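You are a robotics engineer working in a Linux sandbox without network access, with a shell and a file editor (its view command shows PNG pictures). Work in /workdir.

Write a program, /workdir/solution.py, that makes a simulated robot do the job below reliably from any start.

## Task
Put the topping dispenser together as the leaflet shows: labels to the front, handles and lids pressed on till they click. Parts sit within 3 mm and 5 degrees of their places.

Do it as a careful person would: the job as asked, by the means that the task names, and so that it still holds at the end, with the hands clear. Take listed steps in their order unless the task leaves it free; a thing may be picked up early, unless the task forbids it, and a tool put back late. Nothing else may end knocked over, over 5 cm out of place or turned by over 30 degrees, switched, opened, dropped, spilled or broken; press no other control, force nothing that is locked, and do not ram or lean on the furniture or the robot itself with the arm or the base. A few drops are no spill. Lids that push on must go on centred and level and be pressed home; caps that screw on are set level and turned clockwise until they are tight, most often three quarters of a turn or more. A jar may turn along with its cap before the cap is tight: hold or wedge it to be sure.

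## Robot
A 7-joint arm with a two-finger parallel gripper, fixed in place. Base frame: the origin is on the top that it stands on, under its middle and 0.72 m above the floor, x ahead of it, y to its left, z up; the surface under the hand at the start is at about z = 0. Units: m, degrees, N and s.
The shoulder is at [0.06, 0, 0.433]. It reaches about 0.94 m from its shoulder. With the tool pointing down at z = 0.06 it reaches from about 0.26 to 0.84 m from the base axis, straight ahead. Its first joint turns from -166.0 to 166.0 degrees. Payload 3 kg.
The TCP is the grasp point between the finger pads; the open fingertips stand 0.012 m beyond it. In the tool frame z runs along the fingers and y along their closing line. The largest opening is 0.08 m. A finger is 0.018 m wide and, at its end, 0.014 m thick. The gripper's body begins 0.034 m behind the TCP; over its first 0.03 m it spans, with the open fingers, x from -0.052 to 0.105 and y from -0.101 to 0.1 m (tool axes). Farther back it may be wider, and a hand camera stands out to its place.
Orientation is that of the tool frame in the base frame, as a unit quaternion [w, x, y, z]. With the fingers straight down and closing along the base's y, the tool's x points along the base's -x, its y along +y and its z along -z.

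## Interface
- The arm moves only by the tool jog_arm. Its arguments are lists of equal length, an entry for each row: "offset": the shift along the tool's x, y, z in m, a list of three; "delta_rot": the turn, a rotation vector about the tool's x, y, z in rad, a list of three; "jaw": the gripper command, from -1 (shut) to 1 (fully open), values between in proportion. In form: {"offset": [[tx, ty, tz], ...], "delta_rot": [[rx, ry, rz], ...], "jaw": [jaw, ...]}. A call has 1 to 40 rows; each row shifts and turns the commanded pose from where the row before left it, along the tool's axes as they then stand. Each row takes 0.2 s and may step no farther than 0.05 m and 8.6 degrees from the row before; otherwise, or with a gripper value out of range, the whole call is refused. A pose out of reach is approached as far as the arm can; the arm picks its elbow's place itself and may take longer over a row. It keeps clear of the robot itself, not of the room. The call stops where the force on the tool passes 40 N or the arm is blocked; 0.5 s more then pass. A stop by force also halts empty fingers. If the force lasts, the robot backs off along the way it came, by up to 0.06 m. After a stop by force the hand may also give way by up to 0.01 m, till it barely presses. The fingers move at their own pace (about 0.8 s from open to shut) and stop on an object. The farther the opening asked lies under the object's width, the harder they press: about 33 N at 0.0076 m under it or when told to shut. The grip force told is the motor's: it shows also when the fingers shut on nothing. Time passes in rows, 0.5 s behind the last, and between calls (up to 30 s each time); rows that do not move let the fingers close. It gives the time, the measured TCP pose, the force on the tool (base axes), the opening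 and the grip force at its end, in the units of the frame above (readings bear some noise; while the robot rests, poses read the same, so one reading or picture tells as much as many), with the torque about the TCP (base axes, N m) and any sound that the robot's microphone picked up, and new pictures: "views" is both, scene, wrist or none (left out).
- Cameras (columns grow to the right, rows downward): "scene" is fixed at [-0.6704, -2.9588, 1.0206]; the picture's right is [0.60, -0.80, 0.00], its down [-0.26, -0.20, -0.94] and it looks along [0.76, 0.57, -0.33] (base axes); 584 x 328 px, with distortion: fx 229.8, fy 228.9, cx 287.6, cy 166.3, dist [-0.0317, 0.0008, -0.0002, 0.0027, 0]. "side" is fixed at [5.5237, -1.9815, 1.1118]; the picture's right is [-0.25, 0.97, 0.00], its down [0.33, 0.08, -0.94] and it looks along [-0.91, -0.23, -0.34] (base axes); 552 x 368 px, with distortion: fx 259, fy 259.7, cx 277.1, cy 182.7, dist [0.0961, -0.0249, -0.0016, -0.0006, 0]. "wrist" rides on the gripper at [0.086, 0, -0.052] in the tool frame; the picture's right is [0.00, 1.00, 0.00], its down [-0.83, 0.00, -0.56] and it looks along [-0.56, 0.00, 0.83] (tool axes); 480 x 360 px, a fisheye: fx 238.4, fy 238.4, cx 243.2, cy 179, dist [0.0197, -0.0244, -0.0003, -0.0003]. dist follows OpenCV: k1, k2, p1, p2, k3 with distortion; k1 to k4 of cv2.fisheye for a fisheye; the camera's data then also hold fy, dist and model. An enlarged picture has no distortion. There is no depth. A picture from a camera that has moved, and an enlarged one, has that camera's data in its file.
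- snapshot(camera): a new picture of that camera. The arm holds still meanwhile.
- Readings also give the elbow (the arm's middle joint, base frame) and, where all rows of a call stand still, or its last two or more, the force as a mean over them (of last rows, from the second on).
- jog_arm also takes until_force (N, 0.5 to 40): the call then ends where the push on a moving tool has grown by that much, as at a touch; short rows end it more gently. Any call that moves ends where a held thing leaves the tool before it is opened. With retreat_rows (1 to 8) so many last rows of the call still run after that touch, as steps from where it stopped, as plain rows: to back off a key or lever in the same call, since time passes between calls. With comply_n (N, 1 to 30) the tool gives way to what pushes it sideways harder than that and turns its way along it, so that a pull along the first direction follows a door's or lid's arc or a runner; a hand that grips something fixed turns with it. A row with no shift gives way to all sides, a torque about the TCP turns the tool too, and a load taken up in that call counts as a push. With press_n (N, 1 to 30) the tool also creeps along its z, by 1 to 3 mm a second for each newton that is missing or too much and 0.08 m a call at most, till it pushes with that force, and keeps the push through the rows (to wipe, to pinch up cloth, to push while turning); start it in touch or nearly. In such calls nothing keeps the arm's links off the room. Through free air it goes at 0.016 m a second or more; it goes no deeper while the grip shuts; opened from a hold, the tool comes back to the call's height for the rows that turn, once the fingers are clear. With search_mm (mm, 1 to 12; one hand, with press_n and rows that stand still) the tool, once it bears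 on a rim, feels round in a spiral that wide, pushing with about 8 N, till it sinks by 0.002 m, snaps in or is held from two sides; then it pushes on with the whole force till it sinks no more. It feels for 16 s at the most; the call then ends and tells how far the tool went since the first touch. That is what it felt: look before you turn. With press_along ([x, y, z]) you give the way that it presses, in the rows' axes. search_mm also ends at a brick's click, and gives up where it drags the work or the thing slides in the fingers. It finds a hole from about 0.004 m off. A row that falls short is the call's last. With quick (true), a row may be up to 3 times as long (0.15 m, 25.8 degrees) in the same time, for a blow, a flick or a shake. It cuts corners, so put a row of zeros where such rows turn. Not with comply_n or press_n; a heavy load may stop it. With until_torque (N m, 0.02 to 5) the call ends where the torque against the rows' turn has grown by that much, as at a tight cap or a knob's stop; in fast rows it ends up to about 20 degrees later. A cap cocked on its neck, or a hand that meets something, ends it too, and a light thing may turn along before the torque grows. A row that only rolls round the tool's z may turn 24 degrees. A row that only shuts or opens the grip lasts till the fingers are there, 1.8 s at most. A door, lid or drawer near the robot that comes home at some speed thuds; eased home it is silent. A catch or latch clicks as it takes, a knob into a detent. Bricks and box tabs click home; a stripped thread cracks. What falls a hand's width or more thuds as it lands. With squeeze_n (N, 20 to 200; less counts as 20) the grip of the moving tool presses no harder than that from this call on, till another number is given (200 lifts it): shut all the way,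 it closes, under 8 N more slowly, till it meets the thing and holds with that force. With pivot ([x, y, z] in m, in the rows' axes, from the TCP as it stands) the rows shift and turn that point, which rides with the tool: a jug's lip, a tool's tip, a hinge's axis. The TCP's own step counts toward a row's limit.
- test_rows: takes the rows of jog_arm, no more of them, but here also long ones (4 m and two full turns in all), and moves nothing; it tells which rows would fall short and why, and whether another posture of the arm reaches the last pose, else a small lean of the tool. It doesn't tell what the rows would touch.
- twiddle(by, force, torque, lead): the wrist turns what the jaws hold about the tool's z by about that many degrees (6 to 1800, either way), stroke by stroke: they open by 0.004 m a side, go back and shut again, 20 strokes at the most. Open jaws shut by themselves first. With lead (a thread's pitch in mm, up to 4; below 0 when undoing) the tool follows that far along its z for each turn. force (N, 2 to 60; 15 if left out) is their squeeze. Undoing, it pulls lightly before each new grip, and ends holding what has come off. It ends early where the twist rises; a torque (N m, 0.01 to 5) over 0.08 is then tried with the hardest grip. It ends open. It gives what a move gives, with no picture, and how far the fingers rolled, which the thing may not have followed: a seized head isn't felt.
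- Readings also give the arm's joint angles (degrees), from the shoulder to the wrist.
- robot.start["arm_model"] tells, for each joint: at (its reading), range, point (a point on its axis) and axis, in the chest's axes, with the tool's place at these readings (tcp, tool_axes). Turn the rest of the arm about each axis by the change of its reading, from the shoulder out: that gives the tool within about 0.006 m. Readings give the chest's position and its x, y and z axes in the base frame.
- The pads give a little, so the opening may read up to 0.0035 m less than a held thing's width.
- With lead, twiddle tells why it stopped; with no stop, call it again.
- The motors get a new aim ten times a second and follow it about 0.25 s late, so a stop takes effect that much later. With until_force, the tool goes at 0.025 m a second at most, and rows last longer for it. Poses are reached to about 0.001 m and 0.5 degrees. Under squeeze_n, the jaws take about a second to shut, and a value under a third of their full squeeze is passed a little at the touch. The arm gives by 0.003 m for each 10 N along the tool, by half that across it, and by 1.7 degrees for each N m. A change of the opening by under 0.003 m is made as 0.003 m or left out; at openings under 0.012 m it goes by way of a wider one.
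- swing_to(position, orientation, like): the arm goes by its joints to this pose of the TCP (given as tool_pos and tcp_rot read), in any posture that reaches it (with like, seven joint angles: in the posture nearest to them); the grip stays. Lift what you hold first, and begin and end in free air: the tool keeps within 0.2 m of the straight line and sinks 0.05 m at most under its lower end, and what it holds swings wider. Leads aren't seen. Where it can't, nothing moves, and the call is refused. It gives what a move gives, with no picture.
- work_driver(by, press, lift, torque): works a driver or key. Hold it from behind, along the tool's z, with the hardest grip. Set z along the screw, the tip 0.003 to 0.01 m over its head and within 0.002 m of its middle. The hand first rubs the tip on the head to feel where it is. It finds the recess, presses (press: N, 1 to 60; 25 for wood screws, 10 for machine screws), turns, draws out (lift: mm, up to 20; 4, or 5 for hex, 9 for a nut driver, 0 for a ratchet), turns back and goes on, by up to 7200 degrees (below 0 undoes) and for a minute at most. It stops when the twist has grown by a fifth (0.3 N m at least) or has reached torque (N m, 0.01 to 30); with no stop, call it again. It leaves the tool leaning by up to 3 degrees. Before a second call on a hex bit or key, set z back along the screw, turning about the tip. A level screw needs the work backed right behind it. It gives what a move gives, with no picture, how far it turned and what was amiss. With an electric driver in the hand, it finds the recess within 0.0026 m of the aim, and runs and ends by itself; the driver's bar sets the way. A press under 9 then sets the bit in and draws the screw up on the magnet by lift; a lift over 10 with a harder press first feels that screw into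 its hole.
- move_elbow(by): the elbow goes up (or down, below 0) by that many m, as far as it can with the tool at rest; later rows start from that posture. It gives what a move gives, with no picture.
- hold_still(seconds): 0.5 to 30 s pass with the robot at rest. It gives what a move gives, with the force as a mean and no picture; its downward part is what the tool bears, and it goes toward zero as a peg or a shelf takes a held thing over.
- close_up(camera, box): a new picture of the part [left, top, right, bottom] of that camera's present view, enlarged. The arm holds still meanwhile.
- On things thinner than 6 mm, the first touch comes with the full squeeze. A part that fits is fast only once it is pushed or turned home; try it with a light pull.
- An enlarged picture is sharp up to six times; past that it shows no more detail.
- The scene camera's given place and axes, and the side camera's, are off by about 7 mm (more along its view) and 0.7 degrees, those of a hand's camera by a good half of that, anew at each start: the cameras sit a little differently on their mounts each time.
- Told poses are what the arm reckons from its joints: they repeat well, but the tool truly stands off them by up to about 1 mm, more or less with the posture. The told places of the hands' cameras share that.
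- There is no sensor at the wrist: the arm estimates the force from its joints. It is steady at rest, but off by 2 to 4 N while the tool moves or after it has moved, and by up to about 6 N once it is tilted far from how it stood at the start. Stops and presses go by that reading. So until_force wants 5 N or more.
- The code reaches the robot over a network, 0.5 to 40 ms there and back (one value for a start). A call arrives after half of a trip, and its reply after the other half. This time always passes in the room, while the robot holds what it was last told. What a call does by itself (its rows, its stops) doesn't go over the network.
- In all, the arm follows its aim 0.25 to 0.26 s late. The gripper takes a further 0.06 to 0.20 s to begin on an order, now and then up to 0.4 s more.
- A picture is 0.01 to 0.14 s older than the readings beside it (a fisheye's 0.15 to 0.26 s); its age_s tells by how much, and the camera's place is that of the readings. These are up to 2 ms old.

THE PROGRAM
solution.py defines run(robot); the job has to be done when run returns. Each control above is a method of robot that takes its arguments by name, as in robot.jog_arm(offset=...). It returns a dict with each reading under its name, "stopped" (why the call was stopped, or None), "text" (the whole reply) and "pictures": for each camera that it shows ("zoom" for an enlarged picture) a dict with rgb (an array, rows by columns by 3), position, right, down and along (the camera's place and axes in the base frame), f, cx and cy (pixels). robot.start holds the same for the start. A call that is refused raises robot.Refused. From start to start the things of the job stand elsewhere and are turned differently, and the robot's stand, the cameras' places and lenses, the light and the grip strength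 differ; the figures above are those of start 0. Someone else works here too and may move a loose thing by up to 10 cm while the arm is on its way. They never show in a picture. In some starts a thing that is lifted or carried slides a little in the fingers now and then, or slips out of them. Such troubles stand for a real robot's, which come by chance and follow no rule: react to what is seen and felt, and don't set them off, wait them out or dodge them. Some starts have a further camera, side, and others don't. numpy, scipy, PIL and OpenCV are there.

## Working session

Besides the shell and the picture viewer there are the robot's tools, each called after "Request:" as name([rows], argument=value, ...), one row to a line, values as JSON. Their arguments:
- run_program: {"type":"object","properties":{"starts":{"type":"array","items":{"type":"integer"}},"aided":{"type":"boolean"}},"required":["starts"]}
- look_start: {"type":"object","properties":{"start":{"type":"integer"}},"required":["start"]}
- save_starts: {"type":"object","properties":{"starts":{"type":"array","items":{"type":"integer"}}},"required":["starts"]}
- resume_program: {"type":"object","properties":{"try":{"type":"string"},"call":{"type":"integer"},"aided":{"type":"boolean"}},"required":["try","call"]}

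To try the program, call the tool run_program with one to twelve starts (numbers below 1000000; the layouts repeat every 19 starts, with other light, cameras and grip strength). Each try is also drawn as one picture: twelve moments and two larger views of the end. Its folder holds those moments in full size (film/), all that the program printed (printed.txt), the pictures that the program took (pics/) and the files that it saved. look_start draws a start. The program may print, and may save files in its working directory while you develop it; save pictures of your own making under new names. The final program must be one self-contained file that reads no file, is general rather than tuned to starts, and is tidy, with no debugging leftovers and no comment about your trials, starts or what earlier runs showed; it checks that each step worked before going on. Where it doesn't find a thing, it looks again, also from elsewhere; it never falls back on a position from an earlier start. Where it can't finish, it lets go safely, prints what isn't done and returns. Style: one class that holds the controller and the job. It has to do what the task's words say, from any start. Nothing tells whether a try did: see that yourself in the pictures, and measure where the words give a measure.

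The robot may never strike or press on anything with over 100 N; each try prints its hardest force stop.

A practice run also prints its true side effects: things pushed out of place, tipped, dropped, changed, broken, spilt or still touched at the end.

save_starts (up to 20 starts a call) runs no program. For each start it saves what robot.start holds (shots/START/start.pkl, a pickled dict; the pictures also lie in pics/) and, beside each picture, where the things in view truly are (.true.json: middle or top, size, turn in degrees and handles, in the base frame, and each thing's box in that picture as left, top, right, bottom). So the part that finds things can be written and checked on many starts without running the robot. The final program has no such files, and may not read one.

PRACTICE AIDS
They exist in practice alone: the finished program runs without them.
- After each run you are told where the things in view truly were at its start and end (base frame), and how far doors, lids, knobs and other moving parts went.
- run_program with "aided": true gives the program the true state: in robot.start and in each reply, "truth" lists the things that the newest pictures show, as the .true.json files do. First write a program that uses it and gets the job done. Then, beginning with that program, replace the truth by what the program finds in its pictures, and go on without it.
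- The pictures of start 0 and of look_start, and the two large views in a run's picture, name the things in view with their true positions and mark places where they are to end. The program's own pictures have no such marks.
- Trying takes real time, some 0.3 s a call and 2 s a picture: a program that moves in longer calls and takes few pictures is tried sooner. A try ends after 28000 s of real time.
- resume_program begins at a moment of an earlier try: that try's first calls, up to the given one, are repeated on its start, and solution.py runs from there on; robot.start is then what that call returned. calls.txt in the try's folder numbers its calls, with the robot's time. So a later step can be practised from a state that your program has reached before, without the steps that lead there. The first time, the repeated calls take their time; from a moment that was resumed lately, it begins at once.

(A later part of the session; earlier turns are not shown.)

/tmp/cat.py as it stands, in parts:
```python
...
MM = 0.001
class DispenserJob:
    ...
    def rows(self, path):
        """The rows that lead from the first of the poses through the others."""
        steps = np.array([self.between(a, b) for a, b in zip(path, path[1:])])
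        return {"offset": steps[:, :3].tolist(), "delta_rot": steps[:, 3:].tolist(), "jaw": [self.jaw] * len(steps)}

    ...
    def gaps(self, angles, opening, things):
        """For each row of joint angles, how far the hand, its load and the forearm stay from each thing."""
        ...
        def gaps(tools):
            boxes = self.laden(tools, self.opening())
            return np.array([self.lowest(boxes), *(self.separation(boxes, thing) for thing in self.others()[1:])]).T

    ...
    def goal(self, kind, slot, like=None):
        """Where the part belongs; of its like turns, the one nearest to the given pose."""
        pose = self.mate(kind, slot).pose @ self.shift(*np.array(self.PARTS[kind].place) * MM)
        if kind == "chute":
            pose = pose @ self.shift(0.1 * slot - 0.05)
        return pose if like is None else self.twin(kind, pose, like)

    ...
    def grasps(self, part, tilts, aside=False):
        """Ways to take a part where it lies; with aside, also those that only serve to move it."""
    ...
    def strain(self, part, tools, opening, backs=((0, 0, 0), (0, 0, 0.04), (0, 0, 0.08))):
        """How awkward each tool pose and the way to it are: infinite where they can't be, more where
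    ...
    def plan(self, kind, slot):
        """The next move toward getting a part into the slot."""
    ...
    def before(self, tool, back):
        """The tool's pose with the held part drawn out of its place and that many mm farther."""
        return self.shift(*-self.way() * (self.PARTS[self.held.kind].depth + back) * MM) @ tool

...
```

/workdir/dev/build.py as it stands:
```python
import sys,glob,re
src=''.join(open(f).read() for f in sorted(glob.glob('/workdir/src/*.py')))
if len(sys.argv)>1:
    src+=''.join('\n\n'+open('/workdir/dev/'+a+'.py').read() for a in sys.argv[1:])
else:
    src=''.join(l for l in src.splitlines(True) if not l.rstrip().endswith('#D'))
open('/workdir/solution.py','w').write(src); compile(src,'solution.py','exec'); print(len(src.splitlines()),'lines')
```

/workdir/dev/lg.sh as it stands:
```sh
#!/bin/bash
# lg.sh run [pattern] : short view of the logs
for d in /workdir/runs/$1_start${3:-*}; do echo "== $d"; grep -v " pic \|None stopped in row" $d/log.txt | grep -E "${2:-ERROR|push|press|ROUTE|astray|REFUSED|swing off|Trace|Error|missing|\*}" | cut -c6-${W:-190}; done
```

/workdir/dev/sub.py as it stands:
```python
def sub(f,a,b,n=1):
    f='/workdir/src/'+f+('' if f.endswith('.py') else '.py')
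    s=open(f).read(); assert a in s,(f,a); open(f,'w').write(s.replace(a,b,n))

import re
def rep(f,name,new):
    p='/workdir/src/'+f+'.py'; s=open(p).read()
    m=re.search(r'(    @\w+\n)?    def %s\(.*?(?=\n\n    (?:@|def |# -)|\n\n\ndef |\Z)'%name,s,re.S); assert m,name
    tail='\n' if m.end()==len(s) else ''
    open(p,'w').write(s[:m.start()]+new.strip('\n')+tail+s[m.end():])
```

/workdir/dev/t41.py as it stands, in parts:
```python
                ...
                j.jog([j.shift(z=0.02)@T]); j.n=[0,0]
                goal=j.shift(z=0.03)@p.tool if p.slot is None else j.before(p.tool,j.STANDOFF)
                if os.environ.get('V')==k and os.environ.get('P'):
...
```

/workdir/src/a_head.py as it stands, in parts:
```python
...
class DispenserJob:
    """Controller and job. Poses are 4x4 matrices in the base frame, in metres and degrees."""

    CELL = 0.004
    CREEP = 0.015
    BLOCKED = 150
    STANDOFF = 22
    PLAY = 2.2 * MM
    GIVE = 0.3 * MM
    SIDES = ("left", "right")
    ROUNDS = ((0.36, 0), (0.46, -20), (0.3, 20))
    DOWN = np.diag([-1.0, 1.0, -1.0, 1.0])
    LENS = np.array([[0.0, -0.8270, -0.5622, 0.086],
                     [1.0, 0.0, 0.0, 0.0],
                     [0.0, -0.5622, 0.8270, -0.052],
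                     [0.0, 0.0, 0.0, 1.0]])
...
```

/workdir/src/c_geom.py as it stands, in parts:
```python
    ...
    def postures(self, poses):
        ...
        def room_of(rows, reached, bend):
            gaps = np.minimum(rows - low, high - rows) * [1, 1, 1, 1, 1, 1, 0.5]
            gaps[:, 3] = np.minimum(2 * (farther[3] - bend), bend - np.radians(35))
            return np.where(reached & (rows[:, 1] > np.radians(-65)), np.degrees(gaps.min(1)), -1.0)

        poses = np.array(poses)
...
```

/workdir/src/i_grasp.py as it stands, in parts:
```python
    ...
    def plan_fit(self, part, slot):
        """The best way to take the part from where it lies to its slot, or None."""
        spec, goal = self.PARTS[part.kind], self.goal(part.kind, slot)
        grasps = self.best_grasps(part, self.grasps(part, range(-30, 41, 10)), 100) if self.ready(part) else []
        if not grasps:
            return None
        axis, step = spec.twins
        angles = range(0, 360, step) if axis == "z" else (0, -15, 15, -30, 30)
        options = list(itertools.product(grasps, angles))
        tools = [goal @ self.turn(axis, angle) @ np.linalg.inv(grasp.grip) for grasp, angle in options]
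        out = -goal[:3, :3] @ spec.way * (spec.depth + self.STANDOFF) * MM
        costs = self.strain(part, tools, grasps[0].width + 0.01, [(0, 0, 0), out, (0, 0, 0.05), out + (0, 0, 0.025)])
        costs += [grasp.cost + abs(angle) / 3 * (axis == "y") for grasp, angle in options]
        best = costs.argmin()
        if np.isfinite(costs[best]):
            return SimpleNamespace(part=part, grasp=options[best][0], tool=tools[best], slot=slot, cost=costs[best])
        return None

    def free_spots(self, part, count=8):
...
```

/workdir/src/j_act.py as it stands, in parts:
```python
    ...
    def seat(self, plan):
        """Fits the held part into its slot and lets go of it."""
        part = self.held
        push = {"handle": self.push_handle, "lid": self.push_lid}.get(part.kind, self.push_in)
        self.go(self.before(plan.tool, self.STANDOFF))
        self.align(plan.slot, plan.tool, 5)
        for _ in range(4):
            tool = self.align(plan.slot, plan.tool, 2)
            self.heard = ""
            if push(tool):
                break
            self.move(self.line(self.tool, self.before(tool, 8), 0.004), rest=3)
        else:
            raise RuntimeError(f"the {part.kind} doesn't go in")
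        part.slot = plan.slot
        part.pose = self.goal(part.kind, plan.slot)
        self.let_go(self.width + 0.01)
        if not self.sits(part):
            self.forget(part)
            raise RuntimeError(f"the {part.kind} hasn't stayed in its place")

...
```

```bash
cd /workdir; cp -r src bak/src_ctx7; export OMP_NUM_THREADS=1; python3 - <<'E'
import sys; sys.path.insert(0,'dev')
from sub import *
sub('c_geom',"""            gaps[:, 3] = np.minimum(2 * (farther[3] - bend), bend - np.radians(35))
""","""            gaps[:, 3] = np.minimum(2 * (farther[3] - bend), bend - np.radians(35))
            gaps[:, 4] = np.radians(108) - np.abs(rows[:, 4])
""")
sub('i_grasp',"""        out = -goal[:3, :3] @ spec.way * (spec.depth + self.STANDOFF) * MM
        costs = self.strain(part, tools, grasps[0].width + 0.01, [(0, 0, 0), out, (0, 0, 0.05), out + (0, 0, 0.025)])
        costs += [grasp.cost + abs(angle) / 3 * (axis == "y") for grasp, angle in options]
        best = costs.argmin()
        if np.isfinite(costs[best]):
            return SimpleNamespace(part=part, grasp=options[best][0], tool=tools[best], slot=slot, cost=costs[best])
        return None
""","""        plans = []
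        for standoff, above, extra in ((22, 0.025, 0), (10, 0.005, 60)):
            out = -goal[:3, :3] @ spec.way * (spec.depth + standoff) * MM
            costs = self.strain(part, tools, grasps[0].width + 0.01, [(0, 0, 0), out, (0, 0, 0.05), out + (0, 0, above)])
            costs += [extra + grasp.cost + abs(angle) / 3 * (axis == "y") for grasp, angle in options]
            best = costs.argmin()
            if np.isfinite(costs[best]):
                plans.append(SimpleNamespace(part=part, grasp=options[best][0], tool=tools[best], slot=slot,
                                             standoff=standoff, cost=costs[best]))
            if costs[best] < 100:
                break
        return min(plans, key=lambda plan: plan.cost, default=None)
""")
sub('j_act',"self.before(plan.tool, self.STANDOFF)","self.before(plan.tool, plan.standoff)")
sub('a_head',"    STANDOFF = 22\n","")
E
sed -i 's/j.STANDOFF/p.standoff/' dev/t41.py; python3 dev/build.py dbg; cd dev; (V=handle python3 t41.py 18 | cut -c1-260 &  python3 t41.py 3 6| cut -c1-400; wait)
```

```text
1896 lines
    handle PLAN None 230.83578177413978 [  0.5   45.75   0.02 -45.75   0.    47.  ]
    handle creep (46, array([4., 4., 4., 4., 4., 4., 4., 4., 4., 4., 4., 5.]))
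    handle hop True True [ 76.  51. -27. 115.  27.  32. -56.] [ 59.  46. -12. 114.   2.  34. -31.]
    handle hop True False [ 46.  59. -10.  95.  37.  73.  12.] [24. 57. 14. 98. 15. 67. 25.]
    handle PLAN 0 159.54569740991744 [ 0.26 54.39  0.14  2.61  0.   10.  ]
    handle creep (42, array([ 5.,  9., 13., 15., 16., 19., 20., 20., 20., 18., 14.]))
    handle hop True True [ 84.  -0. -33. 162.  -2.  18. -64.] [ 58.  -2.  -7. 165.  -6.  19. -50.]
    handle hop True True [ 56. -11.  -2. 173.  -6.  28. -12.] [  4. -21.  65. 173.  37.  35. -32.]
    handle hop True True [  4. -21.  65. 173.  37.  35. -32.] [-12. -19.  84. 173.  47.  29. -36.]
    handle hop True True [-12. -19.  84. 173.  47.  29. -36.] [-21. -19.  95. 173.  55.  26. -38.]
    handle hop True True [-21. -19.  95. 173.  55.  26. -38.] [-66. -11. 136. 173.  45.  13. -33.]
    handle hop True True [-66. -13. 135. 169.  44.  16. -32.] [-44. -10. 111. 171.  36.  19. -26.]
    handle hop True True [-44. -10. 111. 171.  36.  19. -26.] [-15. -10.  80. 172.  31.  23. -23.]
    handle hop True True [-15. -10.  80. 172.  31.  23. -23.] [  6. -13.  58. 173.  28.  27. -20.]
    handle hop True True [  6. -13.  58. 173.  28.  27. -20.] [  9. -16.  56. 173.  30.  30. -22.]
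    handle PLAN None 141.83837059378124 [  0.37  11.12   0.02 -11.12   0.    47.  ]
    handle creep (36, array([ 4.,  4.,  4.,  9.,  9., 10., 10.,  8.,  5.]))
    handle hop True True [  22.   29.   -2.  147.   36.    4. -116.] [ 26.  26.  -8. 150.  13.   5. -86.]
    handle hop True True [ 58.  36. -36. 137.  18.  42. -34.] [ 32.  33. -15. 133.   1.  46. -15.]
    handle PLAN 1 61.561219988288556 [ 0.28 33.79  0.13 21.89 15.08 -9.77]
    handle creep (31, array([ 3.,  6.,  8., 12., 12., 14., 14., 13.]))
18 CH f1 h2|CH f1 h1|WH f2 h4 c151|WH f2 h4 c156|mv-ha f2 h1 c231|HA f2 h5 c160|mv-ha f2 h2 c142|HA f2 c62|HO f2|HO f2 h1|LI f2 h1|LI f2 45s 0.6
3 CH f1|CH f2|WH f2|mv-ho f2|WH f2|mv-ha f2 h1 c104|HA f2|mv-ha f2 c109|HA f2|HO f2|HO f2 h1|LI f2|LI f1 23s 0.6
6 mv-ho f1 c98|CH f1|CH f2|WH f2 h1 c76|mv-wh f2 c95|WH f1|mv-ha f2 h2 c154|HA f2 FLOWN c79|mv-ha f1 h3 c122|HA f2 h2|HO f2 h2|HO f2|LI f1|LI f1 h1 36s 0.3
```

```bash
cd /workdir/dev; export OMP_NUM_THREADS=1; (python3 t41.py 0 1 2 4 5 7 8 9 > /tmp/t41a.txt 2>&1 &  python3 t41.py 10 11 12 13 14 15 16 17 > /tmp/t41b.txt 2>&1; wait); cat /tmp/t41a.txt /tmp/t41b.txt | cut -c1-260
```

```text
0 CH f1|CH f2|mv-wh f2 h2 c103|WH f2 h1|mv-wh f2 c87|WH f1|mv-ha f2 h1 c126|HA f2 h1|mv-ha f2 h1 c119|HA f2 h1|HO f2 h2 c65|HO f1 h1|LI f2|LI f1 29s 0.3
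1 CH f1|CH f1|WH f2 c66|mv-ho f1|WH f2|mv-ha f2 h1 c126|HA f1|mv-ha f2 h1 c108|HA f2|HO f2 h3|HO f1|LI f1|LI f2 h1 22s 0.2
2 CH f1|CH f2|WH f2 h1|mv-wh f2 c75|WH f1 h1|mv-ha f2 h1 c152|HA f2 h3 c65|mv-ha f2 h1 c130|HA f2 h1|HO f2 h1|HO f1 h1|LI f2|LI f1 h1 22s 0.3
4 CH f1|CH f1|WH f2 h1|mv-wh f2 h1 c108|WH f2 h1|mv-ha f2 h2 c136|HA f2 h3|mv-ho f2 h1|mv-ha f2 h2 c106|HA f2 h2|HO f2 h1|HO f1|LI f2 h2|LI f2 26s 0.5
5 CH f1|CH f2 h2|WH f2 h1 c65|mv-wh f3 c130|WH f2 h1 c60|mv-ha f2 h2 c116|HA f2|mv-ha f1 h1 c111|HA f2|HO f2|HO f2 h2|LI f2|LI f1 26s 2.0
7 CH f1|CH f1|WH f1 c63|mv-wh f2 c126|WH f2|mv-ha f2 h1 c127|HA f2 h1|mv-ha f2 h1 c110|HA f2 h2|HO f2 h2|HO f2 h1|LI f1|LI f1 h1 27s 0.9
8 CH f1|CH f2 h1|WH f2 h2 c86|mv-wh f2 c116|WH f2 c67|mv-ha f2 h2 c102|HA f2 h1|mv-ha f2 h1 c98|HA f2|HO f2|HO f2|LI f2 h1|LI f2 h1 23s 0.9
9 CH f1|CH f2 h1|WH f2|WH f2|mv-ha f2 c120|HA f2 h1|mv-ha f2 h2 c127|HA f2 h3|HO f2 h4|HO f2|LI f2 h1|LI f1 23s 0.4
10 CH f1|CH f2 h1|WH f2|WH f1|mv-ha f2 c111|HA f2|mv-ha f1 c135|HA f1 h1|HO f2 h1|HO f2 h1|LI f1|LI f1 h1 21s 0.2
11 CH f1|CH f2 h1|WH f2|mv-ho f2|WH f2|mv-ha f2 h1 c102|HA f2|mv-ha f2 h2 c112|HA f2|HO f2|HO f2|LI f2|LI f1 23s 0.5
12 CH f1|CH f2|WH f2|WH f2|mv-ha f2 h1 c120|HA f3 h2|mv-ha f2 h1 c120|HA f2|HO f2 h1|HO f2 h3|LI f2 h2|LI f1 21s 1.5
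13 CH f1|CH f1 h1|WH f2 h1|WH f2|mv-ha f2 h1 c117|HA f1|mv-ha f2 h1 c129|HA f2|HO f1|HO f2|LI f2|LI f1 20s 0.3
14 CH f1 h1|CH f1|mv-wh f2 c106|WH f2 h1|mv-wh f2 h1 c129|WH f2 h1|mv-ha f2 h2 c116|HA f2|mv-ho f1|mv-ha f2 h1 c104|HA f2|HO f2|HO f2 h1|LI f2|LI f1 h1 29s 0.2
15 CH f1|CH f2 h3|mv-wh f2 h1 c75|WH f1|mv-wh f2 h1 c78|WH f1 h1|mv-ha f1 h1 c111|HA f2|mv-ha f2 h1 c115|HA f2 h1|HO f2 h1|HO f1|LI f2 h1|LI f1 h1 28s 0.2
16 CH f1 h1|CH f2 h1 c62|WH f2|WH f1|mv-ha f2 c121|HA f2 h1|mv-ha f2 h1 c122|HA f1|HO f2 h2|HO f2 h1|LI f2 h1|LI f1 23s 0.4
17 CH f1 h1|CH f1|WH f2|mv-ho f2|WH f2|mv-ha f2 h1 c108|HA f2|mv-ha f2 c120|HA f1|HO f1|HO f2|LI f1 h1|LI f1 25s 0.3
```

Request:
run_program(starts=[6,18,1,0,3,2,5,9], aided=true)

```text
start 6: the program ran to its end; ended at 863 s after 509 calls; force stops 0; side effects: none; picture: runs/029_start6/film.png
truly, at the start (base frame, m): dispenser stand middle [0.378, -0.001, 0.053], turned -133.0 degrees; chute middle [0.254, -0.282, 0.042], turned -74.0 degrees; paddle wheel middle [0.389, -0.301, 0.018], turned 99.0 degrees; green hopper middle [0.576, 0.063, 0.048], turned 48.0 degrees; chute middle [0.454, -0.114, 0.042], turned -105.0 degrees; paddle wheel middle [0.578, -0.044, 0.018], turned 153.0 degrees; orange hopper middle [0.225, -0.107, 0.048], turned -105.0 degrees; dispenser handle middle [0.475, -0.247, 0.01], turned 27.0 degrees; hopper lid middle [0.33, -0.378, 0.013], turned 31.0 degrees; dispenser handle middle [0.536, -0.184, 0.01], turned -114.0 degrees; hopper lid middle [0.793, 0.062, 0.013], turned 61.0 degrees; leaflet middle [0.369, 0.307, 0.133], turned 53.0 degrees
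truly, at the end (base frame, m): dispenser stand middle [0.378, -0.001, 0.053], turned -133.0 degrees; chute middle [0.346, -0.04, 0.119], turned 47.0 degrees; paddle wheel middle [0.341, -0.035, 0.13], turned -133.0 degrees; green hopper middle [0.414, 0.033, 0.199], turned -133.0 degrees; chute middle [0.414, 0.033, 0.119], turned -133.0 degrees; paddle wheel middle [0.409, 0.038, 0.13], turned -133.0 degrees; orange hopper middle [0.346, -0.04, 0.199], turned -133.0 degrees; dispenser handle middle [0.382, 0.062, 0.13], turned -133.0 degrees; hopper lid middle [0.346, -0.04, 0.252], turned 47.0 degrees; dispenser handle middle [0.314, -0.011, 0.13], turned -133.0 degrees; hopper lid middle [0.414, 0.033, 0.252], turned 137.0 degrees; leaflet middle [0.369, 0.307, 0.133], turned 53.0 degrees
truly, parts that move: breakfast box left inner wall turns from 90 (shut) to 0 (open) degrees: 0 at the start, 0 to 0 on the way, 0 at the end; breakfast box left wall top turns from 90 (shut) to 0 (open) degrees: 0 at the start, 0 to 0 on the way, 0 at the end; breakfast box left front ear turns from 90 (shut) to 0 (open) degrees: -0 at the start, -0 to -0 on the way, -0 at the end; breakfast box left outer wall turns from 90 (shut) to 0 (open) degrees: -0 at the start, -0 to -0 on the way, -0 at the end
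The dispenser is put together.

start 18: the program ran to its end; ended at 1375 s after 776 calls; force stops 0; side effects: none; picture: runs/029_start18/film.png
truly, at the start (base frame, m): dispenser stand middle [0.28, 0.225, 0.053], turned -33.0 degrees; chute middle [0.352, -0.049, 0.042], turned -95.0 degrees; paddle wheel middle [0.43, 0.018, 0.018], turned 171.0 degrees; green hopper middle [0.388, 0.638, 0.048], turned -77.0 degrees; chute middle [0.279, 0.403, 0.042], turned 132.0 degrees; paddle wheel middle [0.376, 0.438, 0.018], turned 163.0 degrees; orange hopper middle [0.292, 0.035, 0.048], turned 68.0 degrees; hopper lid middle [0.457, -0.071, 0.013], turned -80.0 degrees; dispenser handle middle [0.483, 0.376, 0.01], turned -88.0 degrees; hopper lid middle [0.404, 0.555, 0.013], turned 92.0 degrees; leaflet middle [0.044, 0.453, 0.133], turned 90.0 degrees
truly, at the end (base frame, m): dispenser stand middle [0.28, 0.225, 0.053], turned -33.0 degrees; chute middle [0.324, 0.2, 0.119], turned -33.0 degrees; paddle wheel middle [0.319, 0.194, 0.13], turned 147.0 degrees; green hopper middle [0.24, 0.255, 0.199], turned -33.0 degrees; chute middle [0.24, 0.255, 0.119], turned -33.0 degrees; orange hopper middle [0.308, 0.007, 0.048], turned 120.0 degrees; dispenser handle middle [0.3, 0.164, 0.13], turned 147.0 degrees; hopper lid middle [0.457, -0.071, 0.013], turned -80.0 degrees; dispenser handle middle [0.218, 0.22, 0.13], turned -33.0 degrees; hopper lid middle [0.404, 0.555, 0.013], turned 92.0 degrees
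truly, parts that move: breakfast box left inner wall turns from 90 (shut) to 0 (open) degrees: 0 at the start, 0 to 0 on the way, 0 at the end; breakfast box left wall top turns from 90 (shut) to 0 (open) degrees: 0 at the start, 0 to 0 on the way, 0 at the end; breakfast box left back ear turns from 90 (shut) to 0 (open) degrees: 0 at the start, 0 to 0 on the way, 0 at the end; breakfast box left outer wall turns from 90 (shut) to 0 (open) degrees: -0 at the start, -0 to -0 on the way, -0 at the end
Stopped: no hopper could be brought into place
Not fitted: right hopper, left lid, right lid

start 1: the program ran to its end; ended at 859 s after 509 calls; force stops 0; side effects: none; picture: runs/029_start1/film.png
truly, at the start (base frame, m): dispenser stand middle [0.273, -0.189, 0.053], turned 138.0 degrees; chute middle [0.376, -0.079, 0.042], turned -3.0 degrees; paddle wheel middle [0.305, -0.395, 0.018], turned 88.0 degrees; green hopper middle [0.519, -0.067, 0.048], turned 102.0 degrees; chute middle [0.444, -0.023, 0.042], turned 133.0 degrees; paddle wheel middle [0.564, -0.146, 0.018], turned 134.0 degrees; orange hopper middle [0.084, -0.263, 0.048], turned -92.0 degrees; dispenser handle middle [0.467, -0.161, 0.01], turned 125.0 degrees; hopper lid middle [0.212, -0.337, 0.013], turned 60.0 degrees; dispenser handle middle [0.468, -0.251, 0.01], turned 44.0 degrees; hopper lid middle [0.647, 0.069, 0.013], turned 37.0 degrees
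truly, at the end (base frame, m): dispenser stand middle [0.273, -0.189, 0.053], turned 138.0 degrees; chute middle [0.234, -0.158, 0.119], turned -42.0 degrees; green hopper middle [0.307, -0.224, 0.199], turned 138.0 degrees; chute middle [0.307, -0.224, 0.119], turned 138.0 degrees; orange hopper middle [0.234, -0.158, 0.199], turned 138.0 degrees; dispenser handle middle [0.263, -0.126, 0.13], turned -42.0 degrees; hopper lid middle [0.307, -0.224, 0.252], turned 48.0 degrees; dispenser handle middle [0.337, -0.192, 0.13], turned -42.0 degrees; hopper lid middle [0.234, -0.158, 0.252], turned 48.0 degrees
truly, parts that move: breakfast box left inner wall turns from 90 (shut) to 0 (open) degrees: 0 at the start, 0 to 0 on the way, 0 at the end; breakfast box left wall top turns from 90 (shut) to 0 (open) degrees: 0 at the start, 0 to 0 on the way, 0 at the end; breakfast box left outer wall turns from 90 (shut) to 0 (open) degrees: -0 at the start, -0 to -0 on the way, -0 at the end; breakfast box left front ear turns from 90 (shut) to 0 (open) degrees: -0 at the start, -0 to -0 on the way, -0 at the end; breakfast box left back ear turns from 90 (shut) to 0 (open) degrees: 0 at the start, 0 to 0 on the way, 0 at the end; breakfast box left lid wing turns from 90 (shut) to 0 (open) degrees: 0 at the start, 0 to 0 on the way, 0 at the end; breakfast box lid turns from 90 (shut) to 0 (open) degrees: -0 at the start, -0 to -0 on the way, -0 at the end; breakfast box back wall turns from 90 (shut) to 0 (open) degrees: -0 at the start, -0 to -0 on the way, -0 at the end
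The dispenser is put together.

start 0: the program ran to its end; ended at 878 s after 531 calls; force stops 0; side effects: none; picture: runs/029_start0/film.png
truly, at the start (base frame, m): dispenser stand middle [0.334, -0.171, 0.053], turned 163.0 degrees; chute middle [0.182, -0.323, 0.042], turned -76.0 degrees; paddle wheel middle [0.359, -0.392, 0.018], turned 141.0 degrees; green hopper middle [0.567, -0.022, 0.048], turned -47.0 degrees; chute middle [0.449, 0.022, 0.042], turned -31.0 degrees; paddle wheel middle [0.632, -0.099, 0.018], turned 178.0 degrees; orange hopper middle [0.123, -0.181, 0.048], turned -33.0 degrees; dispenser handle middle [0.503, -0.26, 0.01], turned 46.0 degrees; hopper lid middle [0.221, -0.448, 0.013], turned 50.0 degrees; dispenser handle middle [0.538, -0.209, 0.01], turned -93.0 degrees; hopper lid middle [0.677, 0.063, 0.013], turned 9.0 degrees
truly, at the end (base frame, m): dispenser stand middle [0.334, -0.171, 0.053], turned 163.0 degrees; chute middle [0.285, -0.159, 0.119], turned -17.0 degrees; green hopper middle [0.381, -0.189, 0.199], turned 163.0 degrees; chute middle [0.381, -0.189, 0.119], turned -17.0 degrees; paddle wheel middle [0.383, -0.181, 0.13], turned 163.0 degrees; orange hopper middle [0.285, -0.159, 0.199], turned 163.0 degrees; dispenser handle middle [0.393, -0.147, 0.13], turned -17.0 degrees; hopper lid middle [0.285, -0.159, 0.252], turned 163.0 degrees; dispenser handle middle [0.298, -0.118, 0.13], turned -17.0 degrees; hopper lid middle [0.381, -0.189, 0.252], turned 163.0 degrees
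truly, parts that move: breakfast box left inner wall turns from 90 (shut) to 0 (open) degrees: 0 at the start, 0 to 0 on the way, 0 at the end; breakfast box left wall top turns from 90 (shut) to 0 (open) degrees: 0 at the start, 0 to 0 on the way, 0 at the end; breakfast box left outer wall turns from 90 (shut) to 0 (open) degrees: -0 at the start, -0 to -0 on the way, -0 at the end; breakfast box left front ear turns from 90 (shut) to 0 (open) degrees: -0 at the start, -0 to -0 on the way, -0 at the end; breakfast box left back ear turns from 90 (shut) to 0 (open) degrees: 0 at the start, 0 to 0 on the way, 0 at the end; breakfast box left lid wing turns from 90 (shut) to 0 (open) degrees: 0 at the start, 0 to 0 on the way, 0 at the end
The dispenser is put together.

start 3: the program ran to its end; ended at 827 s after 497 calls; force stops 0; side effects: none; picture: runs/029_start3/film.png
truly, at the start (base frame, m): dispenser stand middle [0.376, 0.235, 0.053], turned 115.0 degrees; chute middle [0.4, 0.057, 0.042], turned 77.0 degrees; paddle wheel middle [0.532, 0.151, 0.018], turned 157.0 degrees; green hopper middle [0.303, 0.438, 0.048], turned -179.0 degrees; chute middle [0.426, 0.556, 0.042], turned -94.0 degrees; paddle wheel middle [0.414, 0.425, 0.018], turned -152.0 degrees; orange hopper middle [0.377, -0.032, 0.048], turned -163.0 degrees; dispenser handle middle [0.52, 0.254, 0.01], turned -21.0 degrees; hopper lid middle [0.529, -0.044, 0.013], turned 167.0 degrees; dispenser handle middle [0.515, 0.339, 0.01], turned -126.0 degrees; hopper lid middle [0.492, 0.664, 0.013], turned -31.0 degrees; leaflet middle [0.107, 0.475, 0.133], turned 88.0 degrees
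truly, at the end (base frame, m): dispenser stand middle [0.376, 0.235, 0.053], turned 115.0 degrees; chute middle [0.352, 0.279, 0.119], turned 115.0 degrees; green hopper middle [0.394, 0.188, 0.199], turned 115.0 degrees; chute middle [0.394, 0.188, 0.119], turned -65.0 degrees; paddle wheel middle [0.359, 0.282, 0.13], turned 115.0 degrees; orange hopper middle [0.352, 0.279, 0.199], turned 115.0 degrees; dispenser handle middle [0.392, 0.297, 0.13], turned 115.0 degrees; hopper lid middle [0.394, 0.188, 0.252], turned -65.0 degrees; hopper lid middle [0.352, 0.279, 0.252], turned -65.0 degrees
truly, parts that move: breakfast box left inner wall turns from 90 (shut) to 0 (open) degrees: 0 at the start, 0 to 0 on the way, 0 at the end; breakfast box left wall top turns from 90 (shut) to 0 (open) degrees: 0 at the start, 0 to 0 on the way, 0 at the end; breakfast box left outer wall turns from 90 (shut) to 0 (open) degrees: -0 at the start, -0 to -0 on the way, -0 at the end; breakfast box front wall turns from 90 (shut) to 0 (open) degrees: 0 at the start, 0 to 0 on the way, 0 at the end; breakfast box back wall turns from 90 (shut) to 0 (open) degrees: -0 at the start, -0 to -0 on the way, -0 at the end; breakfast box lid turns from 90 (shut) to 0 (open) degrees: -0 at the start, -0 to -0 on the way, -0 at the end
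The dispenser is put together.

start 2: the program ran to its end; ended at 823 s after 494 calls; force stops 0; side effects: none; picture: runs/029_start2/film.png
truly, at the start (base frame, m): dispenser stand middle [0.335, 0.246, 0.053], turned -64.0 degrees; chute middle [0.411, 0.069, 0.042], turned 57.0 degrees; paddle wheel middle [0.531, 0.048, 0.018], turned -180.0 degrees; green hopper middle [0.425, 0.497, 0.048], turned 90.0 degrees; chute middle [0.238, 0.442, 0.042], turned -54.0 degrees; paddle wheel middle [0.528, 0.404, 0.018], turned 170.0 degrees; orange hopper middle [0.275, 0.044, 0.048], turned -25.0 degrees; dispenser handle middle [0.504, 0.149, 0.01], turned 123.0 degrees; hopper lid middle [0.435, -0.029, 0.013], turned 148.0 degrees; dispenser handle middle [0.5, 0.237, 0.01], turned 36.0 degrees; hopper lid middle [0.504, 0.584, 0.013], turned 150.0 degrees
truly, at the end (base frame, m): dispenser stand middle [0.335, 0.246, 0.053], turned -64.0 degrees; chute middle [0.36, 0.202, 0.119], turned -64.0 degrees; green hopper middle [0.316, 0.292, 0.199], turned -64.0 degrees; chute middle [0.316, 0.292, 0.119], turned -64.0 degrees; paddle wheel middle [0.31, 0.289, 0.13], turned -64.0 degrees; orange hopper middle [0.36, 0.202, 0.199], turned -64.0 degrees; dispenser handle middle [0.322, 0.184, 0.13], turned -64.0 degrees; hopper lid middle [0.36, 0.202, 0.252], turned -154.0 degrees; dispenser handle middle [0.277, 0.273, 0.13], turned 116.0 degrees; hopper lid middle [0.316, 0.292, 0.252], turned -154.0 degrees
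truly, parts that move: breakfast box left inner wall turns from 90 (shut) to 0 (open) degrees: 0 at the start, 0 to 0 on the way, 0 at the end; breakfast box left front ear turns from 90 (shut) to 0 (open) degrees: -0 at the start, -0 to -0 on the way, -0 at the end; breakfast box left outer wall turns from 90 (shut) to 0 (open) degrees: -0 at the start, -0 to -0 on the way, -0 at the end; breakfast box left lid wing turns from 90 (shut) to 0 (open) degrees: 0 at the start, 0 to 0 on the way, 0 at the end
The dispenser is put together.

start 5: the program ran to its end; ended at 994 s after 596 calls; force stops 0; side effects: none; picture: runs/029_start5/film.png
truly, at the start (base frame, m): dispenser stand middle [0.237, 0.355, 0.053], turned 105.0 degrees; chute middle [0.293, -0.023, 0.042], turned 29.0 degrees; paddle wheel middle [0.415, 0.097, 0.018], turned 176.0 degrees; green hopper middle [0.283, 0.566, 0.048], turned -11.0 degrees; chute middle [0.398, 0.644, 0.042], turned -77.0 degrees; paddle wheel middle [0.403, 0.404, 0.018], turned -160.0 degrees; orange hopper middle [0.329, 0.164, 0.048], turned -35.0 degrees; dispenser handle middle [0.439, 0.251, 0.01], turned -84.0 degrees; hopper lid middle [0.401, -0.047, 0.013], turned 133.0 degrees; dispenser handle middle [0.387, 0.29, 0.01], turned 104.0 degrees; hopper lid middle [0.41, 0.543, 0.013], turned 95.0 degrees; leaflet middle [-0.028, 0.485, 0.133], turned 99.0 degrees; apple juice pack middle [0.195, 0.745, 0.016], turned 174.0 degrees
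truly, at the end (base frame, m): dispenser stand middle [0.237, 0.355, 0.053], turned 105.0 degrees; chute middle [0.221, 0.403, 0.119], turned 105.0 degrees; green hopper middle [0.247, 0.307, 0.199], turned 105.0 degrees; chute middle [0.247, 0.306, 0.119], turned 105.0 degrees; orange hopper middle [0.222, 0.403, 0.199], turned 105.0 degrees; hopper lid middle [0.247, 0.307, 0.252], turned 105.0 degrees; dispenser handle middle [0.264, 0.415, 0.13], turned -75.0 degrees; hopper lid middle [0.222, 0.403, 0.252], turned 15.0 degrees; leaflet middle [-0.028, 0.485, 0.133], turned 99.0 degrees
truly, parts that move: breakfast box lid turns from 90 (shut) to 0 (open) degrees: -0 at the start, -0 to -0 on the way, -0 at the end; breakfast box left inner wall turns from 90 (shut) to 0 (open) degrees: 0 at the start, 0 to 0 on the way, 0 at the end
The dispenser is put together.

start 9: the program ran to its end; ended at 873 s after 525 calls; force stops 0; side effects: none; picture: runs/029_start9/film.png
truly, at the start (base frame, m): dispenser stand middle [0.29, 0.317, 0.053], turned -82.0 degrees; chute middle [0.347, 0.064, 0.042], turned -153.0 degrees; paddle wheel middle [0.479, 0.064, 0.018], turned -161.0 degrees; green hopper middle [0.431, 0.418, 0.048], turned 71.0 degrees; chute middle [0.432, 0.206, 0.042], turned 73.0 degrees; paddle wheel middle [0.412, 0.557, 0.018], turned -136.0 degrees; orange hopper middle [0.249, 0.139, 0.048], turned -56.0 degrees; dispenser handle middle [0.529, 0.237, 0.01], turned 109.0 degrees; hopper lid middle [0.53, -0.076, 0.013], turned 103.0 degrees; dispenser handle middle [0.452, 0.32, 0.01], turned 90.0 degrees; hopper lid middle [0.428, 0.662, 0.013], turned 170.0 degrees; leaflet middle [0.091, 0.451,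 0.133], turned 91.0 degrees
truly, at the end (base frame, m): dispenser stand middle [0.29, 0.317, 0.053], turned -82.0 degrees; chute middle [0.286, 0.367, 0.119], turned -83.0 degrees; paddle wheel middle [0.28, 0.366, 0.13], turned 97.0 degrees; green hopper middle [0.286, 0.367, 0.199], turned -83.0 degrees; chute middle [0.299, 0.268, 0.119], turned -82.0 degrees; paddle wheel middle [0.292, 0.267, 0.13], turned -82.0 degrees; orange hopper middle [0.299, 0.268, 0.199], turned -82.0 degrees; dispenser handle middle [0.256, 0.263, 0.13], turned 98.0 degrees; hopper lid middle [0.299, 0.268, 0.252], turned 8.0 degrees; dispenser handle middle [0.244, 0.362, 0.13], turned 97.0 degrees; hopper lid middle [0.286, 0.367, 0.252], turned -173.0 degrees; leaflet middle [0.091, 0.451, 0.133], turned 91.0 degrees
truly, parts that move: breakfast box left inner wall turns from 90 (shut) to 0 (open) degrees: 0 at the start, 0 to 0 on the way, 0 at the end; breakfast box left wall top turns from 90 (shut) to 0 (open) degrees: 0 at the start, 0 to 0 on the way, 0 at the end; breakfast box left outer wall turns from 90 (shut) to 0 (open) degrees: -0 at the start, -0 to -0 on the way, -0 at the end; breakfast box left back ear turns from 90 (shut) to 0 (open) degrees: 0 at the start, 0 to 0 on the way, 0 at the end
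The dispenser is put together.
```

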